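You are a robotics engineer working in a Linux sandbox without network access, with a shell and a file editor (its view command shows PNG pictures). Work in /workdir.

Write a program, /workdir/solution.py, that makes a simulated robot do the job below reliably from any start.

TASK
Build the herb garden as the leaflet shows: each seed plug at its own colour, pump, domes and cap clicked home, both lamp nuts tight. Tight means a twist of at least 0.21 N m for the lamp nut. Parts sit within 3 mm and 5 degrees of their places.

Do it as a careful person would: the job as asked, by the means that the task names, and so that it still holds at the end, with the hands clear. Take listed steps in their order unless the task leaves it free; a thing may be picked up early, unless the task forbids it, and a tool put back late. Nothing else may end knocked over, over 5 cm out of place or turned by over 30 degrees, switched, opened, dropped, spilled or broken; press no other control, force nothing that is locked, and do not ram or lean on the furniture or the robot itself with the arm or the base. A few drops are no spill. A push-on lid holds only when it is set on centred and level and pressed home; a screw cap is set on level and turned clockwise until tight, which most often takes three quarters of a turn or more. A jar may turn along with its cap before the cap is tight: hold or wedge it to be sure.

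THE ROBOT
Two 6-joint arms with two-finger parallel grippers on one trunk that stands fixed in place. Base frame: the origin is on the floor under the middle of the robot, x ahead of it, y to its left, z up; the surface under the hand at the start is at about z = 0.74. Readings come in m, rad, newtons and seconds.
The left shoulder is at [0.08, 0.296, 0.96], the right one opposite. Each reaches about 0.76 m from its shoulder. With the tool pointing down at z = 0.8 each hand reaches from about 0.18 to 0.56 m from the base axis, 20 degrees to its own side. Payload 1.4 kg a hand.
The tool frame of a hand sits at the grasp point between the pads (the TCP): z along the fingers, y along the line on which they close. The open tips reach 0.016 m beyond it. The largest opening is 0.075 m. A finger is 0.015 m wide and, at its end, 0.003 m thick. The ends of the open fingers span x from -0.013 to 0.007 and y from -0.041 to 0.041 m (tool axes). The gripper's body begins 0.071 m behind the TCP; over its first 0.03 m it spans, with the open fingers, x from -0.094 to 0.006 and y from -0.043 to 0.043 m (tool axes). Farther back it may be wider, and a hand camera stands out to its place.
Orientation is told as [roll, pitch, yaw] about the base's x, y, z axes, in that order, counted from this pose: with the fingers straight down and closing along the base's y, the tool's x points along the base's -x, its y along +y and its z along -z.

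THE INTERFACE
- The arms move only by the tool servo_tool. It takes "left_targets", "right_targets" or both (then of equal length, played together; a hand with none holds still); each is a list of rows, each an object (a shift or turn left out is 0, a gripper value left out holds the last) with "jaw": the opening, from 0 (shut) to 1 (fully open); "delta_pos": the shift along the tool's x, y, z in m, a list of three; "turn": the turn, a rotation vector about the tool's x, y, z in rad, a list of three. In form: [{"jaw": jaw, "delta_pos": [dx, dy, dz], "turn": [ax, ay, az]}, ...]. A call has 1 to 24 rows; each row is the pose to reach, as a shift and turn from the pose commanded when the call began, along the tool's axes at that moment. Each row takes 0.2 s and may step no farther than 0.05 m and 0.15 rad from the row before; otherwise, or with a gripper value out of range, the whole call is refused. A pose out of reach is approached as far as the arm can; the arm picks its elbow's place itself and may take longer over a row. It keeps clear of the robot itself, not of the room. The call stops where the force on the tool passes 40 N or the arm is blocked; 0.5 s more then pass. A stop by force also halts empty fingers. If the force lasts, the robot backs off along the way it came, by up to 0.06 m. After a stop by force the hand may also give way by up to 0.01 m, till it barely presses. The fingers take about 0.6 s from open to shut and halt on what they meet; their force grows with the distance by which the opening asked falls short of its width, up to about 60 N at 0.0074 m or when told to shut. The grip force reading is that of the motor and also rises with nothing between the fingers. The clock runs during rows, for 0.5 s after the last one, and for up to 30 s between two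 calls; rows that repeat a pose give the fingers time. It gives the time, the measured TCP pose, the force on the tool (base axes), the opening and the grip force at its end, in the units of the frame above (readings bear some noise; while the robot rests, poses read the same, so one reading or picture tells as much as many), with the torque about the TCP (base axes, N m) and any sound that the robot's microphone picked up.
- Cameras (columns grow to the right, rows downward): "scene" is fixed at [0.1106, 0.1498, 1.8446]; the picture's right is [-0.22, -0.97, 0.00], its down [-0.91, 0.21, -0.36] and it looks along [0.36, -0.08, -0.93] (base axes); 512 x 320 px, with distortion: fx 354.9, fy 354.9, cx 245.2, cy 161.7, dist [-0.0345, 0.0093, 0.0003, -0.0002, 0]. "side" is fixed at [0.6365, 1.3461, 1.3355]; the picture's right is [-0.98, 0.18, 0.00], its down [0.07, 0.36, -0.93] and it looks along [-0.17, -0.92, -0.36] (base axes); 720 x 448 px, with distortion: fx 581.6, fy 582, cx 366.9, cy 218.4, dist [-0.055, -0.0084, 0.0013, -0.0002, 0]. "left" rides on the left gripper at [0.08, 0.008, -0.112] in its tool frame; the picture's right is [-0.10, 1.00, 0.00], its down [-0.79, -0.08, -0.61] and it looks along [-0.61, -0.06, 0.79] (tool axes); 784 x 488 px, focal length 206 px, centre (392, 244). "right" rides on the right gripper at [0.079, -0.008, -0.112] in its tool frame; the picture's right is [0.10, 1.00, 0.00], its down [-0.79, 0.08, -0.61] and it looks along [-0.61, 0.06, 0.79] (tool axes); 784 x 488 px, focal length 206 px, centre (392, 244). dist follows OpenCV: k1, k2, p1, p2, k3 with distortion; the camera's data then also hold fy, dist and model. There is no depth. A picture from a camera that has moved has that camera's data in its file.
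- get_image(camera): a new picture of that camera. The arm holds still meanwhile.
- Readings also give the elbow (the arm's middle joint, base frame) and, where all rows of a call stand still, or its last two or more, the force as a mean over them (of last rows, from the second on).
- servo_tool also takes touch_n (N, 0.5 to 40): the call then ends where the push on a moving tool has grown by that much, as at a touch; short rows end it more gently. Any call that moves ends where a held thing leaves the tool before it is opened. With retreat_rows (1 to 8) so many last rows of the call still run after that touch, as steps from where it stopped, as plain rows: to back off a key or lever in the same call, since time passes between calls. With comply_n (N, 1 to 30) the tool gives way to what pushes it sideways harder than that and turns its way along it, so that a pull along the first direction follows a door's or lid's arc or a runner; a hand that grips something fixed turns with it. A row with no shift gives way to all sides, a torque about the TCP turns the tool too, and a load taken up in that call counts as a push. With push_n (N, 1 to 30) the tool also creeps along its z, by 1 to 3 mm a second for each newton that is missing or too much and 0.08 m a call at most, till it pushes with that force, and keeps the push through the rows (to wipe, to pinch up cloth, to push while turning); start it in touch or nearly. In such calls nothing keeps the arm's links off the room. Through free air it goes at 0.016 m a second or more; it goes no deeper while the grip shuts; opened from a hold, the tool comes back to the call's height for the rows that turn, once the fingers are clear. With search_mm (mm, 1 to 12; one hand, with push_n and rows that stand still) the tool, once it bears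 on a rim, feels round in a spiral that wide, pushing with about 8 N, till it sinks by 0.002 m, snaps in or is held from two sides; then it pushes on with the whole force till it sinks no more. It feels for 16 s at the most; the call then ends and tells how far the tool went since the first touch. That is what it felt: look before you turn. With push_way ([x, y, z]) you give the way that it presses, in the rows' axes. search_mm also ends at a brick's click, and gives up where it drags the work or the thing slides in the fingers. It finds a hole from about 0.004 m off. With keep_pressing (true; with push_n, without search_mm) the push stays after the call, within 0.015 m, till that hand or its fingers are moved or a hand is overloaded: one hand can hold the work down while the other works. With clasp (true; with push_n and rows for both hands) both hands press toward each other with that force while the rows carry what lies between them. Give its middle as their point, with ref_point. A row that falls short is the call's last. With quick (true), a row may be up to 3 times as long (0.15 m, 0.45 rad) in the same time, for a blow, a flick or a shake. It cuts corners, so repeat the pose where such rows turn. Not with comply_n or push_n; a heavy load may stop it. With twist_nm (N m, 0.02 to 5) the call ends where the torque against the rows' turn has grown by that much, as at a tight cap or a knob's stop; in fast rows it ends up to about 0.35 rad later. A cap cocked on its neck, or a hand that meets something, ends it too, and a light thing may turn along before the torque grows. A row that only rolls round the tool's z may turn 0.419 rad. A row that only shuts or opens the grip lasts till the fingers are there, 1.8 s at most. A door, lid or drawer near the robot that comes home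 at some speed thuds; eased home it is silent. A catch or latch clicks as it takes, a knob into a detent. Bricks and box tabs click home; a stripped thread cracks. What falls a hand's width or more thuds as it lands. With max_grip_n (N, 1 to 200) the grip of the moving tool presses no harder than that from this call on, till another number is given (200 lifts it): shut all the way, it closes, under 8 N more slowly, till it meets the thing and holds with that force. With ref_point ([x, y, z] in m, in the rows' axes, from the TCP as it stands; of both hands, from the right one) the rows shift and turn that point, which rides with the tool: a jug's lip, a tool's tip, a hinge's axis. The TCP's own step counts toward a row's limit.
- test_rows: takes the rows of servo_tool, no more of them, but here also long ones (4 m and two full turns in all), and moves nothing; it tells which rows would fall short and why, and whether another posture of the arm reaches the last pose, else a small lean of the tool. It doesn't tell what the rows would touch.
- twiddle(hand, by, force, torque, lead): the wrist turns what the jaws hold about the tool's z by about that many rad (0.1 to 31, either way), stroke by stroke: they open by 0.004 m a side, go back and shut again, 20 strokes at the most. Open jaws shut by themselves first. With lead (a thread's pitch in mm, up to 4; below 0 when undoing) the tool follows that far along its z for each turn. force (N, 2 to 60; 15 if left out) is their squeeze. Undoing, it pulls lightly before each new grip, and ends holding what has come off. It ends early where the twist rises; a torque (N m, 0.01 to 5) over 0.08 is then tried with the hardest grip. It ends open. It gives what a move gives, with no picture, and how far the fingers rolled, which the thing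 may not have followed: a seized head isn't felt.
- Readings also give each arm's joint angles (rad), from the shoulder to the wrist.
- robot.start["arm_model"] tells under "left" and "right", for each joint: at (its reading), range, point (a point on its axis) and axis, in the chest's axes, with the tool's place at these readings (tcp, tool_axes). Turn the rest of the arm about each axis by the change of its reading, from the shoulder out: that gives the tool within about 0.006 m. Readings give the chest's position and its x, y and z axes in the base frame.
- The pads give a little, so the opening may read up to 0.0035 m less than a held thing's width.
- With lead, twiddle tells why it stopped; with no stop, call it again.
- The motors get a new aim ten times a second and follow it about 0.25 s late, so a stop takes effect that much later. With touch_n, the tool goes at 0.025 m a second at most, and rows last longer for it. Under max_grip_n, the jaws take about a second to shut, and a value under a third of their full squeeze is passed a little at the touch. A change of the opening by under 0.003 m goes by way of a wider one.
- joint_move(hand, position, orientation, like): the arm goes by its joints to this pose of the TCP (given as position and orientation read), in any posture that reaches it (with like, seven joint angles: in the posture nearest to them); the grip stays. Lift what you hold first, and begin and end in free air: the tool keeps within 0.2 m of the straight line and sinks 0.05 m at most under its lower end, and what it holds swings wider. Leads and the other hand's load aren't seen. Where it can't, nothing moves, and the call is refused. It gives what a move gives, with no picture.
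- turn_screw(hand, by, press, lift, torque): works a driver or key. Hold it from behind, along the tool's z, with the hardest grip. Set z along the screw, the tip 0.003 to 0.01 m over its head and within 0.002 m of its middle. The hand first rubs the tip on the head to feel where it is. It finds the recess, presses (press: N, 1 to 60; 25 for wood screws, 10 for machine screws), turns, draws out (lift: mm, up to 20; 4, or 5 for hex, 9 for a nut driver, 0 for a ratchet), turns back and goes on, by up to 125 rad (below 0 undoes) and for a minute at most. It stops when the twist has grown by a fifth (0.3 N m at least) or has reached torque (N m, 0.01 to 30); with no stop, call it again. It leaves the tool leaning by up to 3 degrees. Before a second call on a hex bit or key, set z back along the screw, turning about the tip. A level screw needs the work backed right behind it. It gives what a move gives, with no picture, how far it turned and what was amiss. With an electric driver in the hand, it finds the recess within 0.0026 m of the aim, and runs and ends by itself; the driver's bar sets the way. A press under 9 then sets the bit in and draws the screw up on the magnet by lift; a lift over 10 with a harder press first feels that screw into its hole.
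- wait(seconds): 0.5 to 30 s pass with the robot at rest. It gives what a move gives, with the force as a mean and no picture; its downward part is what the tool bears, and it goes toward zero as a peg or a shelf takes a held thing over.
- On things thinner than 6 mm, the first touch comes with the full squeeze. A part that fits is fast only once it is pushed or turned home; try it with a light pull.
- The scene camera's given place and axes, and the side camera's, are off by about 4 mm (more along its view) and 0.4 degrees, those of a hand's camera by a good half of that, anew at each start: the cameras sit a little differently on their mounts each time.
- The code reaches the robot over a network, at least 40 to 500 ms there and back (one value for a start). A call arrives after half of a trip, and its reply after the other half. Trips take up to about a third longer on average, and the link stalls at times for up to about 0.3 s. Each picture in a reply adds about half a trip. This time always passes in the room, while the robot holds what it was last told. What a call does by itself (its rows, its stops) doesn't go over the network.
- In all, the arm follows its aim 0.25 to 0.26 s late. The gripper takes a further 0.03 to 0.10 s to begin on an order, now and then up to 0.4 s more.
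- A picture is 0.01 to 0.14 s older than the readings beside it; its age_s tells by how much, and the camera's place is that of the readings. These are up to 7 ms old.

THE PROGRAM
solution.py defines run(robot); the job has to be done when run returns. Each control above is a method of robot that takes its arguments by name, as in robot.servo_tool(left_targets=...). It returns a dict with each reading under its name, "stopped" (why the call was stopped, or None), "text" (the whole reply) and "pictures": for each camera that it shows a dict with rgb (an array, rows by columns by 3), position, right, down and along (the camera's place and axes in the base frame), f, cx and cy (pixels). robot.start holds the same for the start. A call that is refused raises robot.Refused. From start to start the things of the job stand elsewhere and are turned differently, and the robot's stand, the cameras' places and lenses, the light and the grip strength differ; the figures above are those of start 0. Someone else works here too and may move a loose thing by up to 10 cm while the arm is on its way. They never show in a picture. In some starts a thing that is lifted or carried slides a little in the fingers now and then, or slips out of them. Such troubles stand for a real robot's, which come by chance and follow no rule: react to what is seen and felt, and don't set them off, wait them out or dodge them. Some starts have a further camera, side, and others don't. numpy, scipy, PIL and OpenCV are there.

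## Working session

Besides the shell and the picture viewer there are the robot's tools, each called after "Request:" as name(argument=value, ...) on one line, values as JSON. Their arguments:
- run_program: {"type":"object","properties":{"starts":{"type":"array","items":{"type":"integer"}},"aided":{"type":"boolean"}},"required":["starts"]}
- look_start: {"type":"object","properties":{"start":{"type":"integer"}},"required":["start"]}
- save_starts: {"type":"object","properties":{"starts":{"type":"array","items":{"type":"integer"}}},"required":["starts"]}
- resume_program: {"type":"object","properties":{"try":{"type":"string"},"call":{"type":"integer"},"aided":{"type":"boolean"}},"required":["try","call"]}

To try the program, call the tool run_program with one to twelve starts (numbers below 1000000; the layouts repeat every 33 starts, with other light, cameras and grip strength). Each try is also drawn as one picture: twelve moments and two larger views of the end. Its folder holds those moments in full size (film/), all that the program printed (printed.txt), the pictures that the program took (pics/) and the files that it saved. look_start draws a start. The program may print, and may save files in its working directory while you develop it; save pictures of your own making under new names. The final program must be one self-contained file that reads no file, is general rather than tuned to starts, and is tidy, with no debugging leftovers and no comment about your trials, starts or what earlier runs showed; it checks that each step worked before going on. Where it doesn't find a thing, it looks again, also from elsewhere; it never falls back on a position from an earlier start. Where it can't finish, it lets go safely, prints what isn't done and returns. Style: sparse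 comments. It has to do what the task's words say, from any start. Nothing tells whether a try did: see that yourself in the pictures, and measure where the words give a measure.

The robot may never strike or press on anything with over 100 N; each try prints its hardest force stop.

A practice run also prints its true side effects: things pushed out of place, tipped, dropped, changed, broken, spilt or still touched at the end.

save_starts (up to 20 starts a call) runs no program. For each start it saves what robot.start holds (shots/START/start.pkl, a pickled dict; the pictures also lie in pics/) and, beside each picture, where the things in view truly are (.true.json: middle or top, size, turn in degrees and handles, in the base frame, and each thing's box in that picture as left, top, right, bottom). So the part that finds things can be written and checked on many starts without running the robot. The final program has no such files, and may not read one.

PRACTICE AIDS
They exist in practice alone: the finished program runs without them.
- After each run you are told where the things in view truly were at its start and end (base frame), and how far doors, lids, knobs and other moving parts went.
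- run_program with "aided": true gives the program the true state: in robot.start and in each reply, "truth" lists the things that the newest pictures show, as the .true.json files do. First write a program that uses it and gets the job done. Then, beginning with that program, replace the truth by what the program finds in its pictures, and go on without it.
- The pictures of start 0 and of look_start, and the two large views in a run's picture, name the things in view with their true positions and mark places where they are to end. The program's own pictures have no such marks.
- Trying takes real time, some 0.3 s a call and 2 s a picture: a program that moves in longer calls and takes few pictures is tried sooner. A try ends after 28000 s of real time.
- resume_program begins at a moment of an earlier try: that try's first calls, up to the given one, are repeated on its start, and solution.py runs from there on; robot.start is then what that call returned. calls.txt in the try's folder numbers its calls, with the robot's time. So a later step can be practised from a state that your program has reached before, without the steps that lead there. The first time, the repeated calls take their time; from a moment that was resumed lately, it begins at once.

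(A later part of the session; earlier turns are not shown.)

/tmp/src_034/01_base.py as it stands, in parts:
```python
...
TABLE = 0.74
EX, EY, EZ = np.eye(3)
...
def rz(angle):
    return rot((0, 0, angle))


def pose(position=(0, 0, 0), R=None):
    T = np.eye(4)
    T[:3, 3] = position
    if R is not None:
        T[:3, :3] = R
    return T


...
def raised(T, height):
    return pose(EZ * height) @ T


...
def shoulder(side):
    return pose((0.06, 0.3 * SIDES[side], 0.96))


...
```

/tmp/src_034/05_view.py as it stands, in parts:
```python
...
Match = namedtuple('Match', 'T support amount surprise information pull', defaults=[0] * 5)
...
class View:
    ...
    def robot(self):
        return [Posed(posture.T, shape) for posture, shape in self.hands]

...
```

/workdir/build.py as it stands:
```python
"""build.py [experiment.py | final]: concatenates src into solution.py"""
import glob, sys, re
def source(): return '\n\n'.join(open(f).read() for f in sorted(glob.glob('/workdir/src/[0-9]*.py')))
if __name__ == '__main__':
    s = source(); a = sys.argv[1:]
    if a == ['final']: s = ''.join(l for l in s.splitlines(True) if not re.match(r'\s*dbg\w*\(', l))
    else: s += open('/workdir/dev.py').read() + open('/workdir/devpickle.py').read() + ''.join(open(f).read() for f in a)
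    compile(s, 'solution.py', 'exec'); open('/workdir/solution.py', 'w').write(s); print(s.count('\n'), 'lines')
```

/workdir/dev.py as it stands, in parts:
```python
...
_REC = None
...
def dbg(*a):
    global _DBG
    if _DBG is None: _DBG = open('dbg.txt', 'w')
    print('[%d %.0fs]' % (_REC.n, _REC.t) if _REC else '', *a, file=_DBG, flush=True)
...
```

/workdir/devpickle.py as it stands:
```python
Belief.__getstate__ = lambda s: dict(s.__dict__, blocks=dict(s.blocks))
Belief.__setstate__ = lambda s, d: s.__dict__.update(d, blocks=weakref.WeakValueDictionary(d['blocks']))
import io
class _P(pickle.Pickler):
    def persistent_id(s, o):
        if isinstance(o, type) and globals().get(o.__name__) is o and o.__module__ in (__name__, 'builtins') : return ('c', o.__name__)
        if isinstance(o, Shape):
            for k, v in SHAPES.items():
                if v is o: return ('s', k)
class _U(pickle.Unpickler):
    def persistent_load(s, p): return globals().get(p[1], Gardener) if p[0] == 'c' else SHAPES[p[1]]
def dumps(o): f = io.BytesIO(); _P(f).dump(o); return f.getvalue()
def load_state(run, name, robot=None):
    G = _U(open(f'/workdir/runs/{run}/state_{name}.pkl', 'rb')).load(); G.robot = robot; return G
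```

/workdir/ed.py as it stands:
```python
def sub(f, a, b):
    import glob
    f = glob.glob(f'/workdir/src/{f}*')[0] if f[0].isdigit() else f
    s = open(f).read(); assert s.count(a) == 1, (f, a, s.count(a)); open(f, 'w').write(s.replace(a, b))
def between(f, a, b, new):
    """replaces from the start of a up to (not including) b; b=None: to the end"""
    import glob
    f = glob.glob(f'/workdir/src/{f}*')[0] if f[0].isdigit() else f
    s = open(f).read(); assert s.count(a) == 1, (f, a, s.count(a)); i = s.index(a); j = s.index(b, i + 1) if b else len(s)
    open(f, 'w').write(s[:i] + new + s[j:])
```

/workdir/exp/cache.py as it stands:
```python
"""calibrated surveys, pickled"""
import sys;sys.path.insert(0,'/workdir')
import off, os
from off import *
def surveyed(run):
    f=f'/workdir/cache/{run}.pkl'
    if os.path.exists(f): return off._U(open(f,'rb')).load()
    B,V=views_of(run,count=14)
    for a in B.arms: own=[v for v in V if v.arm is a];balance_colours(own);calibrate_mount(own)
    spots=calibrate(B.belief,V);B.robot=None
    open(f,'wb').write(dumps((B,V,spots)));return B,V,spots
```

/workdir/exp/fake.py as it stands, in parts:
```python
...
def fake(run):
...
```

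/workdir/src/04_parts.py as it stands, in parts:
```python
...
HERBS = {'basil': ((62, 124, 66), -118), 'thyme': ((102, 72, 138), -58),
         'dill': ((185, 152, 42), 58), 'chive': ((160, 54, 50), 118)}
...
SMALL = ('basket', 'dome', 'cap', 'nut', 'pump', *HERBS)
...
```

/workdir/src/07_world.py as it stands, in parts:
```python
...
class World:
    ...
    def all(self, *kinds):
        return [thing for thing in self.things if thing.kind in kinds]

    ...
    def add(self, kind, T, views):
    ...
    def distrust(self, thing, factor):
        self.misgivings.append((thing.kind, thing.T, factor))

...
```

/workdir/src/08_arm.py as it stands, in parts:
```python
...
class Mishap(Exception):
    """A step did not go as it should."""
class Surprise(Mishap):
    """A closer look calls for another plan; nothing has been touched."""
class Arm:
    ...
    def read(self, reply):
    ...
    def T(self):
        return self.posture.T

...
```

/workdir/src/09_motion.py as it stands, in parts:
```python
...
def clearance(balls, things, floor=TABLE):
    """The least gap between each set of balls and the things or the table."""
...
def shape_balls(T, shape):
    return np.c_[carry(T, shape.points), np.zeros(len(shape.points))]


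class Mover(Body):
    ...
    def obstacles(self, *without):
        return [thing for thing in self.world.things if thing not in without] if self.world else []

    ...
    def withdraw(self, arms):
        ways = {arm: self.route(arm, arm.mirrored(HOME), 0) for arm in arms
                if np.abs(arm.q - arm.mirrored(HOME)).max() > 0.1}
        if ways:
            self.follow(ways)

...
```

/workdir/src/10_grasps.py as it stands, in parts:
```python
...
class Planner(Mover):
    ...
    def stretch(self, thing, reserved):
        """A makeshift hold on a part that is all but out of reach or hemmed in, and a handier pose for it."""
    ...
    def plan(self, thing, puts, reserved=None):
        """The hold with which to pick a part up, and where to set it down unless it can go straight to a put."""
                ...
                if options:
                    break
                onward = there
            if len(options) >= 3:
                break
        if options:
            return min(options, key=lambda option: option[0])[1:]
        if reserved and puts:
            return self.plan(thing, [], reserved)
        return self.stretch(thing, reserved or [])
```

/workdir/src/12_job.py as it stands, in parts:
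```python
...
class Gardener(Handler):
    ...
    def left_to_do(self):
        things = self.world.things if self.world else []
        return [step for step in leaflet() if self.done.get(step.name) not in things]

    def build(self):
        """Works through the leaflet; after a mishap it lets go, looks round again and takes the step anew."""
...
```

```bash
cd /workdir && cat > t_.py <<'E'
from ed import *
sub('10',"""            return self.plan(thing, [], reserved)
        return self.stretch(thing, reserved or [])""","""            return self.plan(thing, [], reserved)
        self.world.distrust(thing, 0.9)
        raise Mishap(f'there is no place to set the {kind} down')""")
E
python t_.py && python build.py
for d in 034_start264 034_start271 034_start279 034_start285 034_start289 035_start299 035_start310 035_start313 040_start340 044_start289 045_start351 045_start357 045_start358 045_start361 045_start391; do awk -v d=$d '/ pick /{p=$0;n++} /not where it was seen/&&!f{f=1;print d,n,p} f==1&&/found/{print "      ",$0;f=2}' runs/$d/dbg.txt | cut -c1-120; done
```

```text
2763 lines
034_start264 2 [37 74s] pick pump left lean 10 cost 0.0 [0.394 0.244 0.74 ]
       [64 117s] found pump [0.43  0.202 0.74 ] 0.57 0
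034_start271 5 [74 122s] pick nut right lean 10 cost 2.8 [ 0.476 -0.041  0.74 ]
       [101 163s] found nut [0.434 0.052 0.74 ] 0.67 0
034_start279 6 [104 189s] pick pump left lean 10 cost 0.1 [0.474 0.365 0.74 ]
       [131 229s] found pump [0.567 0.347 0.74 ] 0.69 0
034_start285 3 [50 86s] pick nut left lean 10 cost 2.1 [ 0.412 -0.045  0.74 ]
       [76 120s] found nut [0.433 0.036 0.74 ] 0.72 0
034_start289 1 [23 27s] pick pump left lean 10 cost 0.3 [0.453 0.029 0.74 ]
       [50 93s] found pump [ 0.416 -0.042  0.74 ] 0.66 0
035_start299 3 [49 85s] pick cap right lean 10 cost 1.8 [0.396 0.019 0.74 ]
       [75 121s] found cap [ 0.355 -0.03   0.74 ] 0.73 1
035_start310 2 [39 76s] pick dill right lean 40 cost 8.3 [ 0.6   -0.224  0.74 ]
       [65 113s] found dill [ 0.601 -0.22   0.741] 0.17 0
035_start313 8 [150 273s] pick basket left lean 57 cost 3.2 [0.754 0.298 0.74 ]
       [176 315s] found basket [0.734 0.223 0.74 ] 0.65 0
040_start340 10 [176 289s] pick basket left lean 30 cost 1.4 [0.368 0.521 0.74 ]
       [202 324s] found basket [0.399 0.437 0.741] 0.54 0
044_start289 1 [23 27s] pick pump left lean 10 cost 0.4 [0.45  0.029 0.74 ]
       [50 91s] found pump [0.497 0.113 0.74 ] 0.63 0
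045_start351 4 [63 111s] pick nut left lean 10 cost 2.1 [ 0.412 -0.045  0.74 ]
       [91 155s] found nut [0.457 0.044 0.74 ] 0.69 0
045_start357 6 [97 165s] pick nut right lean 30 cost 4.2 [ 0.466 -0.156  0.74 ]
       [124 206s] found nut [ 0.378 -0.199  0.74 ] 0.76 0
045_start358 19 [384 638s] pick dome right lean 20 cost 1.2 [ 0.38  -0.297  0.74 ]
       [411 679s] found dome [ 0.34  -0.253  0.74 ] 0.85 0
045_start361 4 [64 132s] pick nut left lean 20 cost 2.5 [ 0.361 -0.129  0.74 ]
       [93 186s] found nut [ 0.425 -0.101  0.74 ] 0.72 0
045_start391 1 [23 25s] pick pump left lean 10 cost 1.4 [0.439 0.206 0.74 ]
       [50 84s] found pump [0.482 0.243 0.739] 0.63 1
```

```bash
cd /workdir && cat > exp/fuzz.py <<'E'
"""fuzz.py [-v] SEED...: dry runs in which someone moves up to three of the things about to be picked"""
import sys;sys.path[:0]=['/workdir','/workdir/exp']
from fake import *
runs=open('/workdir/exp/layouts.txt').read().split()
class Fuzz(Fake):
    def grasp(s,t,*h):
        s.n+=1
        if s.n in s.when and t.kind in SMALL and t.T[2,3]<TABLE+0.003 and t not in s.moved:
            for _ in range(30):
                d=rz(s.rng.uniform(0,7))@EX*s.rng.uniform(0.055,0.1);T=pose(d)@t.T
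                if kind_yaw: T=pose(T[:3,3],rz(s.rng.uniform(-.5,.5))@T[:3,:3])
                lo,hi=s.world.bounds
                far=min(norm((T[:3,3]-shoulder(a.side)[:3,3])[:2]) for a in s.arms);was=min(norm((t.T[:3,3]-shoulder(a.side)[:3,3])[:2]) for a in s.arms)
                if (T[:2,3]>lo+0.03).all() and (T[:2,3]<hi-0.03).all() and far<max(was,FAR) and clearance(shape_balls(T,t.shape),s.obstacles(t),0)>0.008:
                    s.moved.append(t);s.notes.append(f'{t.kind}@{s.n}{t.T[:2,3].round(2)}->{T[:2,3].round(2)}');t.parent,t.local=None,T;off.dbg('MOVED',s.notes[-1]);raise Surprise('moved')
        super().grasp(t,*h)
kind_yaw=True;FAR=float(os.environ.get('FAR',0.66))
if __name__=='__main__':
  v='-v' in sys.argv
  for seed in [int(a) for a in sys.argv[1:] if a!='-v']:
    run=runs[seed%len(runs)];log=[];off.dbg=lambda *a:(log.append(a),v and a[0][0]!=' ' and print(*a));off.fit=fit;G=fake(run);t0=time.process_time();off.fit=lambda v,T,*a:Match(raised(T,0.005),1)
    G.__class__=Fuzz;G.rng=np.random.default_rng(seed);G.n=0;G.moved=[];G.notes=[];G.when={G.rng.integers(1,4),G.rng.integers(3,9),G.rng.integers(7,24)}
    try: G.build();r='ok'
    except Mishap as e:
        r=f'FAIL [{G.left_to_do()[0].name}] {e}'
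        if v: G.__class__=Gardener;open('/workdir/cache/fuzz.pkl','wb').write(dumps(G))
    print(seed,run,r,'cpu %.0f'%(time.process_time()-t0),*G.notes,flush=True)
E
cat exp/top.py; (seq 0 101 | xargs -P2 -n3 timeout 500 python exp/fuzz.py > /tmp/fuzz.txt 2>&1 &) ; sleep 540; cat /tmp/fuzz.txt | cut -c1-220 | grep -v " ok "; grep -c " ok " /tmp/fuzz.txt
```

```text
import sys;sys.path[:0]=['/workdir','/workdir/exp']
import off
from fake import *
def top(G,s=600):
    im=np.full((int(.72*s),int(1.3*s),3),255,np.uint8);px=lambda p:np.int32(np.c_[(0.65-p[:,1])*s,(0.9-p[:,0])*s])
    b=G.world.bounds;cv2.rectangle(im,*map(tuple,px(b).tolist()),(200,220,240),-1)
    for t in sorted(G.world.things,key=lambda t:t.middle[2]):
        for so in t.shape.solids:
            h=cv2.convexHull(px(carry(t.T,so.body.corners)));cv2.fillConvexPoly(im,h,[float(x) for x in np.nan_to_num(so.colour,nan=220)[::-1]]);cv2.polylines(im,[h],True,(0,0,0))
    for a in G.arms:
        for r in (.476,.56,.64,.7): cv2.circle(im,tuple(px(a.model.base.T[None,:3,3])[0].tolist()),int(r*s),(255,160,160))
        for p in px(arm_balls(a,a.q,a.width)): cv2.circle(im,tuple(p.tolist()),1,(0,0,255))
    return im
def until_fail(run):
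    off.dbg=lambda *a:None;off.fit=fit;G=fake(run);off.fit=lambda v,T,*a:Match(raised(T,0.005),1)
    try: G.build()
    except Mishap as e: print(run,e)
    return G
if __name__=='__main__':
    ims=[]
    for run in sys.argv[1:]:
        G=until_fail(run);ims.append(top(G,520))
        for t in G.world.all('dome'):
            if not t.parent: print(t.T[:3,3],'r %.3f'%norm((t.T-G.right.model.base.T)[:2,3]),len(G.any_holds(t,t.T)))
    ims+=[ims[0]*0]*(len(ims)%2)
    cv2.imwrite('/workdir/v/b.png',np.vstack([np.hstack(ims[i:i+2]) for i in range(0,len(ims),2)]))
62
```

```bash
cd /workdir && f=$(grep -l "422 716s\] MISHAP" runs/045_*/dbg.txt); echo $f; grep -B14 -A16 "422 716s\] MISHAP" $f | cut -c1-170; grep -B14 -A12 "279 453s\] MISHAP" runs/045_start391/dbg.txt | cut -c1-220
```

```text
runs/045_start352/dbg.txt
[406 692s]   approach [2.15  4.008 1.679]
[407 694s]   approach [-1.225  1.285  0.096]
[408 695s]   approach [-0.613 -0.719  0.676]
[409 697s] gripped dome [-1.899999999999992] spare 26
[411 698s]     look r rack 0.56/20/2 hold 0.89/21/2 DOME 0.93/69/5
[411 698s]   in hand [-0.577  0.182  3.655 -0.538  0.766  0.75 ]
[411 698s] set down dome [ 0.296 -0.065  0.752]
[413 704s]     look r bar 0.00/149/40 tank 0.91/95/10 deck 0.75/18/8 basi 0.00/0/0 DOME 0.71/74/0
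[414 706s]   approach [-2.563 -3.294 -4.668]
[415 707s]   approach [-4.68  -4.717 -4.08 ]
[416 709s]   approach [-6.133 -6.007 -4.351]
[417 710s]   approach [-6.216 -6.771 -3.996]
[418 712s]   approach [-4.543 -4.903 -3.714]
[422 716s]     look r bar 0.19/153/13 tank 0.92/112/3 deck 0.78/18/0 basi 0.00/0/0 DOME 0.39/89/1
[422 716s] MISHAP in hand the dome is not where it should be
[423 717s] MISHAP dill dome the dome is not where it should be
[447 750s]     sought bar 0.55 0.75 [  1.261 -22.118   1.083  -2.648   0.2     0.069]
[447 750s]     sought bar 0.94 0.98 [22.06   0.065  1.337  0.456  0.431 -0.124]
[447 750s] TOUR missing []
[447 750s]   in seat [ -17.46  -162.947  -58.399] [-1.13  -1.424]
[447 750s] pick dome left lean 10 cost 0.4 [ 0.305 -0.057  0.756]
[450 759s]     look l tank 0.95/64/13 bar 0.99/234/2 deck 0.87/71/10 dill 0.70/11/7 DOME 0.92/100/1
[450 759s]   approach [ 1.96   1.243 -0.989]
[451 761s]   approach [-1.989 -2.706 -0.799]
[452 763s]   approach [-0.927 -0.41  -0.859]
[453 764s] gripped dome [-1.2999999999999956] spare 23
[455 766s]     look l tank 0.96/80/11 bar 0.99/191/3 deck 0.87/66/6 dill 0.41/6/0 DOME 0.91/83/0
[455 766s]   in hand [-0.49  -0.076 -0.489  0.207 -0.661 -0.04 ]
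[457 770s]     look l tank 0.98/131/4 deck 0.91/143/6 bar 0.99/359/7 chiv 0.82/27/10 BASKET 0.81/29/1 DOME 0.95/85/0
[458 772s]   approach [-1.386 -1.164 -0.053]
[458 772s]   line up  [ 0.727 -2.254] turn -0.00 tilt [0.338 0.869] height 7.1
[268 431s]   in seat [-0.17   0.259 -0.002] [0.056 0.27 ]
[268 431s] SAVED chive basket
[268 431s]   in seat [ 296.434 -170.992  -29.442] [-0.065 -0.183]
[268 431s] pick basil right lean 50 cost 3.1 [ 0.552 -0.152  0.746]
[271 441s]     look r rack 0.84/79/19 tank 0.90/82/9 dome 0.98/19/0 post 0.95/50/0 BASIL 0.91/98/0
[271 441s]   approach [-1.651 -3.236 -1.338]
[272 443s]   approach [-0.646  3.534  0.997]
[273 445s]   approach [-0.705 -0.438  0.124]
[274 447s] gripped basil [-1.400000000000002] spare 20
[276 449s]     look r rack 0.83/81/21 dome 0.97/41/4 tank 0.83/76/18 post 0.90/75/4 BASIL 0.93/102/5
[276 449s]   in hand [-0.931  0.02  -0.004 -1.102  0.254  2.509]
[277 451s]     >> stopped in row 8 (right hand): the held thing left the tool; the commanded pose is now the measured one
[278 452s]     resynced left None
[279 453s]     resynced right None
[279 453s] MISHAP in hand a move was stopped
[280 453s] MISHAP basil plug a move was stopped
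[305 486s]     sought bar 0.55 0.91 [ 0.205 -0.318 -0.703 -1.425  0.292 -0.105]
[305 486s] in its seat? 0.0
[305 486s] found basil [ 0.55  -0.152  0.768] 0.51 86
[305 486s] TOUR missing []
[312 508s] reconsidered basil was 0.61 [('0.61', [-1.0, 0.1, 0.1]), ('0.60', [-1.0, 0.1, 0.1]), ('0.59', [-1.0, 0.1, 0.1]), ('0.59', [-1.0, 0.1, 0.1]), ('0.54', [-1.0, 0.1, 0.1]), ('0.09', [-0.9, -0.5, 0.0])]
[312 508s]   in seat [ 273.745 -192.42   -33.493] [-41.065 -39.682]
[312 508s] stretch [-0.01  -0.003  0.03 ] [ 0.234  0.929  1.28   0.978 -0.023 -1.858]
[312 508s] pick basil right lean None cost 4.4 [ 0.551 -0.151  0.768]
[315 517s]     look r tank 0.98/92/2 deck 0.86/136/22 rack 0.81/67/9 bar 0.99/57/1 BASIL 0.80/104/0
[315 517s]   approach [-0.71   1.698  1.015]
[316 518s]   approach [0.949 0.038 0.931]
```

```bash
cd /workdir && cat exp/drop.py; sleep 300; cat /tmp/fuzz.txt | cut -c1-220 | grep -v " ok "; grep -c " ok " /tmp/fuzz.txt; tail -5 /tmp/fuzz.txt; grep -l "left the tool" runs/0[2-4]*/dbg.txt | while read f; do awk -v f=$f '/ pick /{p=$4} /gripped/{p=$4} /left the tool/{print f,p,$1,$2}' $f; done
```

```text
# experiment: the jaws open in mid-carry, to practise the recovery
import os, random
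_START = int(os.getcwd().split('start')[-1].split('_')[0])
_RND = random.Random(_START)
_PLAN = [['pump', 'pump', 'deck', 'deck'], ['post', 'post', 'bar']][_START % 3 > 0]
_ALL = list(leaflet()); _K = [s.name for s in _ALL].index('post 1')
def leaflet(): return _ALL[:3] + _ALL[_K:_K + 3] * (_START % 3 > 0)
class Dropper(Gardener):
    due = None
    def spots(s, t, *a): return (p for p in super().spots(t, *a) if t.kind in ('deck', 'pump') or p[2] < TABLE + 0.01)
    def grasp(s, thing, *holds):
        super().grasp(thing, *holds)
        s.due = None
        fresh = s.left_to_do()[0].name not in _HIT or thing.kind == 'deck' and len(_PLAN) == 1 and _RND.random() < 0.6
        if thing.kind in _PLAN and fresh:
            s.due = _REC.t + _RND.uniform(2.5, 6.5), _RND.choice(holds).arm
    def play(s, ways, width=None, **o):
        if s.due and s.due[1] in ways and s.due[1].held and width is None:
            (t, arm), n = s.due, max(map(len, ways.values()))
            k = max(1, int((t - _REC.t - 0.5) / 0.2))
            if k < n:
                s.due = None; _PLAN.remove(arm.held.kind); _HIT.add(s.left_to_do()[0].name)
                super().play({a: w[:k] for a, w in ways.items()})
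                dbg('DROPPED', arm.held.kind, arm.side, arm.T[:3, 3])
                super().play({arm: [arm.aim] * 2}, arm.width + 0.012)
                if arm.held.kind == 'bar': super().play({arm: [arm.aim] * 3})
                super().play({arm: [arm.aim] * 8}, 0)
                return False
        return super().play(ways, width, **o)
_HIT = set()
def main(robot):
    G = Dropper(robot)
    try: G.build()
    except (Mishap, robot.Refused) as m: print('Stopped', m)
    G.let_go(); G.withdraw(G.arms)
101
96 025_start127 ok cpu 16 nut@3[ 0.45 -0.07]->[ 0.39 -0.12]
99 025_start130 ok cpu 19 cap@3[ 0.41 -0.06]->[ 0.33 -0.07] nut@6[ 0.38 -0.2 ]->[ 0.37 -0.13] dome@19[ 0.36 -0.41]->[ 0.44 -0.41]
97 025_start128 ok cpu 12 pump@1[0.37 0.18]->[0.39 0.13]
100 025_start131 ok cpu 12 cap@3[0.39 0.08]->[0.36 0.13] pump@8[0.37 0.26]->[0.42 0.24]
98 025_start129 ok cpu 14 cap@2[0.4  0.08]->[0.36 0.15] dome@19[ 0.43 -0.37]->[ 0.49 -0.36]
runs/022_start37/dbg.txt nut [577 1028s]
runs/022_start72/dbg.txt deck [136 210s]
runs/026_start173/dbg.txt pump [44 88s]
runs/027_start252/dbg.txt deck [263 468s]
runs/029_start198/dbg.txt pump [115 198s]
runs/029_start199/dbg.txt nut [487 827s]
runs/029_start199/dbg.txt nut [504 858s]
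runs/029_start199/dbg.txt nut [522 889s]
runs/029_start199/dbg.txt nut [531 904s]
runs/029_start199/dbg.txt nut [539 916s]
runs/029_start199/dbg.txt nut [540 917s]
runs/029_start199/dbg.txt nut [552 937s]
runs/029_start199/dbg.txt nut [561 951s]
runs/029_start199/dbg.txt nut [571 968s]
runs/029_start199/dbg.txt nut [579 980s]
runs/029_start199/dbg.txt nut [596 1009s]
runs/029_start199/dbg.txt nut [604 1021s]
runs/029_start199/dbg.txt nut [613 1036s]
runs/029_start199/dbg.txt nut [622 1050s]
runs/029_start199/dbg.txt nut [632 1067s]
runs/029_start199/dbg.txt nut [641 1080s]
runs/029_start199/dbg.txt nut [650 1095s]
runs/029_start199/dbg.txt nut [659 1110s]
runs/029_start199/dbg.txt nut [669 1126s]
runs/029_start199/dbg.txt nut [685 1154s]
runs/029_start199/dbg.txt nut [695 1171s]
runs/029_start199/dbg.txt nut [703 1183s]
runs/029_start199/dbg.txt nut [737 1235s]
runs/029_start199/dbg.txt nut [741 1243s]
runs/029_start199/dbg.txt nut [757 1272s]
runs/029_start199/dbg.txt nut [775 1306s]
runs/029_start199/dbg.txt nut [785 1321s]
runs/029_start199/dbg.txt nut [794 1335s]
runs/029_start199/dbg.txt nut [803 1349s]
runs/029_start199/dbg.txt nut [813 1364s]
runs/029_start199/dbg.txt nut [821 1377s]
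runs/029_start199/dbg.txt nut [830 1392s]
runs/029_start200/dbg.txt deck [137 231s]
runs/029_start200/dbg.txt nut [554 966s]
runs/029_start200/dbg.txt nut [563 980s]
runs/029_start200/dbg.txt nut [572 995s]
runs/029_start200/dbg.txt nut [580 1008s]
runs/029_start200/dbg.txt nut [591 1027s]
runs/029_start200/dbg.txt nut [599 1040s]
runs/029_start200/dbg.txt nut [608 1055s]
runs/029_start200/dbg.txt nut [617 1071s]
runs/029_start200/dbg.txt nut [626 1087s]
runs/029_start200/dbg.txt nut [635 1102s]
runs/029_start200/dbg.txt nut [644 1118s]
runs/029_start200/dbg.txt nut [645 1119s]
runs/029_start200/dbg.txt nut [654 1135s]
runs/029_start200/dbg.txt nut [665 1154s]
runs/029_start200/dbg.txt nut [666 1154s]
runs/029_start200/dbg.txt nut [675 1170s]
runs/029_start200/dbg.txt nut [685 1187s]
runs/029_start200/dbg.txt nut [694 1203s]
runs/029_start200/dbg.txt nut [703 1218s]
runs/029_start200/dbg.txt nut [780 1352s]
runs/029_start200/dbg.txt nut [797 1381s]
runs/029_start200/dbg.txt nut [806 1395s]
runs/029_start201/dbg.txt nut [604 1181s]
runs/029_start201/dbg.txt nut [630 1238s]
runs/029_start201/dbg.txt nut [648 1274s]
runs/029_start201/dbg.txt nut [658 1294s]
runs/029_start201/dbg.txt nut [684 1347s]
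runs/029_start201/dbg.txt nut [697 1371s]
runs/029_start201/dbg.txt nut [707 1391s]
runs/029_start202/dbg.txt nut [84 155s]
runs/029_start202/dbg.txt bar [291 489s]
runs/029_start204/dbg.txt nut [433 714s]
runs/029_start204/dbg.txt nut [442 729s]
runs/029_start204/dbg.txt nut [452 745s]
runs/029_start204/dbg.txt nut [461 759s]
runs/029_start204/dbg.txt nut [470 772s]
runs/029_start204/dbg.txt nut [479 786s]
runs/029_start204/dbg.txt nut [488 799s]
runs/029_start204/dbg.txt nut [496 811s]
runs/029_start204/dbg.txt nut [505 825s]
runs/029_start204/dbg.txt nut [514 839s]
runs/029_start204/dbg.txt nut [523 853s]
runs/029_start204/dbg.txt nut [532 867s]
runs/029_start204/dbg.txt nut [541 881s]
runs/029_start204/dbg.txt nut [550 895s]
runs/029_start204/dbg.txt nut [559 909s]
runs/029_start204/dbg.txt nut [568 923s]
runs/029_start204/dbg.txt nut [577 937s]
runs/029_start204/dbg.txt nut [586 952s]
runs/029_start204/dbg.txt nut [595 966s]
runs/029_start204/dbg.txt nut [604 980s]
runs/029_start204/dbg.txt nut [613 994s]
runs/029_start204/dbg.txt nut [622 1008s]
runs/029_start204/dbg.txt nut [639 1034s]
runs/029_start204/dbg.txt nut [648 1046s]
runs/029_start204/dbg.txt nut [684 1099s]
runs/029_start204/dbg.txt nut [693 1113s]
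runs/029_start204/dbg.txt nut [702 1127s]
runs/029_start204/dbg.txt nut [712 1142s]
runs/029_start204/dbg.txt nut [722 1158s]
runs/029_start204/dbg.txt nut [723 1159s]
runs/029_start204/dbg.txt nut [732 1173s]
runs/029_start204/dbg.txt nut [742 1189s]
runs/029_start204/dbg.txt nut [750 1201s]
runs/029_start204/dbg.txt nut [759 1215s]
runs/029_start204/dbg.txt nut [768 1230s]
runs/029_start204/dbg.txt nut [778 1244s]
runs/029_start204/dbg.txt nut [787 1256s]
runs/029_start204/dbg.txt nut [796 1268s]
runs/029_start204/dbg.txt nut [805 1281s]
runs/029_start204/dbg.txt nut [815 1294s]
runs/029_start204/dbg.txt nut [824 1307s]
runs/029_start204/dbg.txt nut [833 1319s]
runs/029_start204/dbg.txt nut [842 1332s]
runs/029_start204/dbg.txt nut [851 1344s]
runs/029_start204/dbg.txt nut [859 1356s]
runs/029_start204/dbg.txt nut [860 1356s]
runs/029_start204/dbg.txt nut [869 1372s]
runs/029_start204/dbg.txt nut [878 1386s]
runs/029_start204/dbg.txt nut [887 1400s]
runs/029_start206/dbg.txt nut [432 779s]
runs/029_start206/dbg.txt nut [433 780s]
runs/029_start206/dbg.txt nut [444 799s]
runs/029_start206/dbg.txt nut [452 813s]
runs/029_start206/dbg.txt nut [462 830s]
runs/029_start206/dbg.txt nut [472 847s]
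runs/029_start206/dbg.txt nut [481 863s]
runs/029_start206/dbg.txt nut [491 881s]
runs/029_start206/dbg.txt nut [500 897s]
runs/029_start206/dbg.txt nut [509 913s]
runs/029_start206/dbg.txt nut [518 928s]
runs/029_start206/dbg.txt nut [527 944s]
runs/029_start206/dbg.txt nut [536 960s]
runs/029_start206/dbg.txt nut [545 976s]
runs/029_start206/dbg.txt nut [554 992s]
runs/029_start206/dbg.txt nut [563 1008s]
runs/029_start206/dbg.txt nut [572 1023s]
runs/029_start206/dbg.txt nut [581 1039s]
runs/029_start206/dbg.txt nut [590 1055s]
runs/029_start206/dbg.txt nut [600 1072s]
runs/029_start206/dbg.txt nut [608 1085s]
runs/029_start206/dbg.txt nut [609 1086s]
runs/029_start206/dbg.txt nut [618 1102s]
runs/029_start206/dbg.txt nut [627 1118s]
runs/029_start206/dbg.txt nut [636 1134s]
runs/029_start206/dbg.txt nut [687 1223s]
runs/029_start206/dbg.txt nut [705 1256s]
runs/029_start206/dbg.txt nut [714 1271s]
runs/029_start206/dbg.txt nut [723 1287s]
runs/029_start206/dbg.txt nut [733 1304s]
runs/029_start206/dbg.txt nut [743 1322s]
runs/029_start206/dbg.txt nut [752 1338s]
runs/029_start206/dbg.txt nut [762 1355s]
runs/029_start206/dbg.txt nut [771 1371s]
runs/029_start206/dbg.txt nut [782 1390s]
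runs/029_start207/dbg.txt nut [702 1180s]
runs/029_start207/dbg.txt nut [711 1195s]
runs/029_start207/dbg.txt nut [728 1225s]
runs/029_start207/dbg.txt nut [738 1242s]
runs/029_start207/dbg.txt nut [748 1259s]
runs/029_start207/dbg.txt nut [758 1276s]
runs/029_start207/dbg.txt nut [767 1292s]
runs/029_start207/dbg.txt nut [776 1307s]
runs/029_start207/dbg.txt nut [786 1324s]
runs/029_start207/dbg.txt nut [795 1340s]
runs/029_start207/dbg.txt nut [804 1356s]
runs/029_start207/dbg.txt nut [814 1373s]
runs/029_start207/dbg.txt nut [823 1389s]
runs/029_start236/dbg.txt deck [147 257s]
runs/030_start204/dbg.txt  [77 751s]
runs/034_start271/dbg.txt deck [266 396s]
runs/034_start271/dbg.txt basket [380 570s]
runs/034_start271/dbg.txt basket [568 865s]
runs/034_start289/dbg.txt pump [136 241s]
runs/040_start324/dbg.txt pump [120 195s]
runs/041_start271/dbg.txt pump [48 86s]
runs/044_start271/dbg.txt post [249 405s]
runs/044_start291/dbg.txt pump [505 923s]
runs/045_start354/dbg.txt deck [188 293s]
runs/045_start391/dbg.txt basil [277 451s]
```

```bash
cd /workdir && cat > exp/drop2.py <<'E'
# experiment: the jaws open in mid-carry of small parts, to practise the recovery
import os, random
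_START = int(os.getcwd().split('start')[-1].split('_')[0])
_RND = random.Random(_START)
_ALL = list(leaflet()); _K = [s.name for s in _ALL].index('post 1')
_NUTS = _START % 4 == 0
_PLAN = ['nut 1', 'nut 2', 'tank within reach'] if _NUTS else ['cap'] + [f'{h} {k}' for k in ('basket', 'plug', 'dome') for h in _RND.sample(list(HERBS), 2)]
def leaflet(): return _ALL[:3] + _ALL[_K:-1] if _NUTS else _ALL[:_K]
class Dropper(Gardener):
    due = None; skipped = (); count = None
    def spots(s, t, *a): return (p for p in super().spots(t, *a) if not _NUTS or t.kind in ('deck', 'pump') or p[2] < TABLE + 0.01)
    def left_to_do(s):
        out = set(s.skipped); steps = []
        for step in super().left_to_do():
            if step.name in out or out & set(step.anchors): out.add(step.name)
            else: steps.append(step)
        return steps
    def let_go(s):
        super().let_go()
        if s.left_to_do():
            name = s.left_to_do()[0].name; s.count = s.count or Counter(); s.count[name] += 1
            if s.count[name] > 4: dbg('MISHAP GIVEN UP', name); s.skipped += (name,)
    def grasp(s, thing, *holds):
        super().grasp(thing, *holds)
        s.due = None
        if s.left_to_do()[0].name in _PLAN and (not _NUTS or thing.kind == 'nut'):
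            s.due = _REC.t + _RND.uniform(2.5, 6.5), _RND.choice(holds).arm
    def play(s, ways, width=None, **o):
        if s.due and s.due[1] in ways and s.due[1].held and width is None:
            (t, arm), n = s.due, max(map(len, ways.values()))
            k = max(1, int((t - _REC.t - 0.5) / 0.2))
            if k < n:
                s.due = None; _PLAN.remove(s.left_to_do()[0].name)
                super().play({a: w[:k] for a, w in ways.items()})
                dbg('DROPPED', arm.held.kind, arm.side, arm.T[:3, 3])
                super().play({arm: [arm.aim] * 2}, arm.width + 0.012)
                super().play({arm: [arm.aim] * 8}, 0)
                return False
        return super().play(ways, width, **o)
def main(robot):
    G = Dropper(robot)
    try: G.build()
    except (Mishap, robot.Refused) as m: print('Stopped', m)
    print('skipped', G.skipped)
    G.let_go(); G.withdraw(G.arms)
E
python build.py exp/drop2.py; cat mis.sh
```

```text
2808 lines
#!/bin/bash
# mis.sh RUNGLOB: mishaps, gone/found after the survey, stops
for r in runs/$1; do echo "== $r $(tail -1 $r/dbg.txt | cut -c1-30)"; awk '/SAVED survey/{f=1} f' $r/dbg.txt | grep -E "MISHAP|DROPPED|gone|found|>>.*(stop|heard|reach)" | grep -v "heard: snap" | sed -E 's/ [0-9]+s\]/]/; s/ +/ /g; s/(\.[0-9][0-9][0-9])[0-9]+/\1/g' | cut -c1-${3:-110} | head -${2:-14}; done
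```

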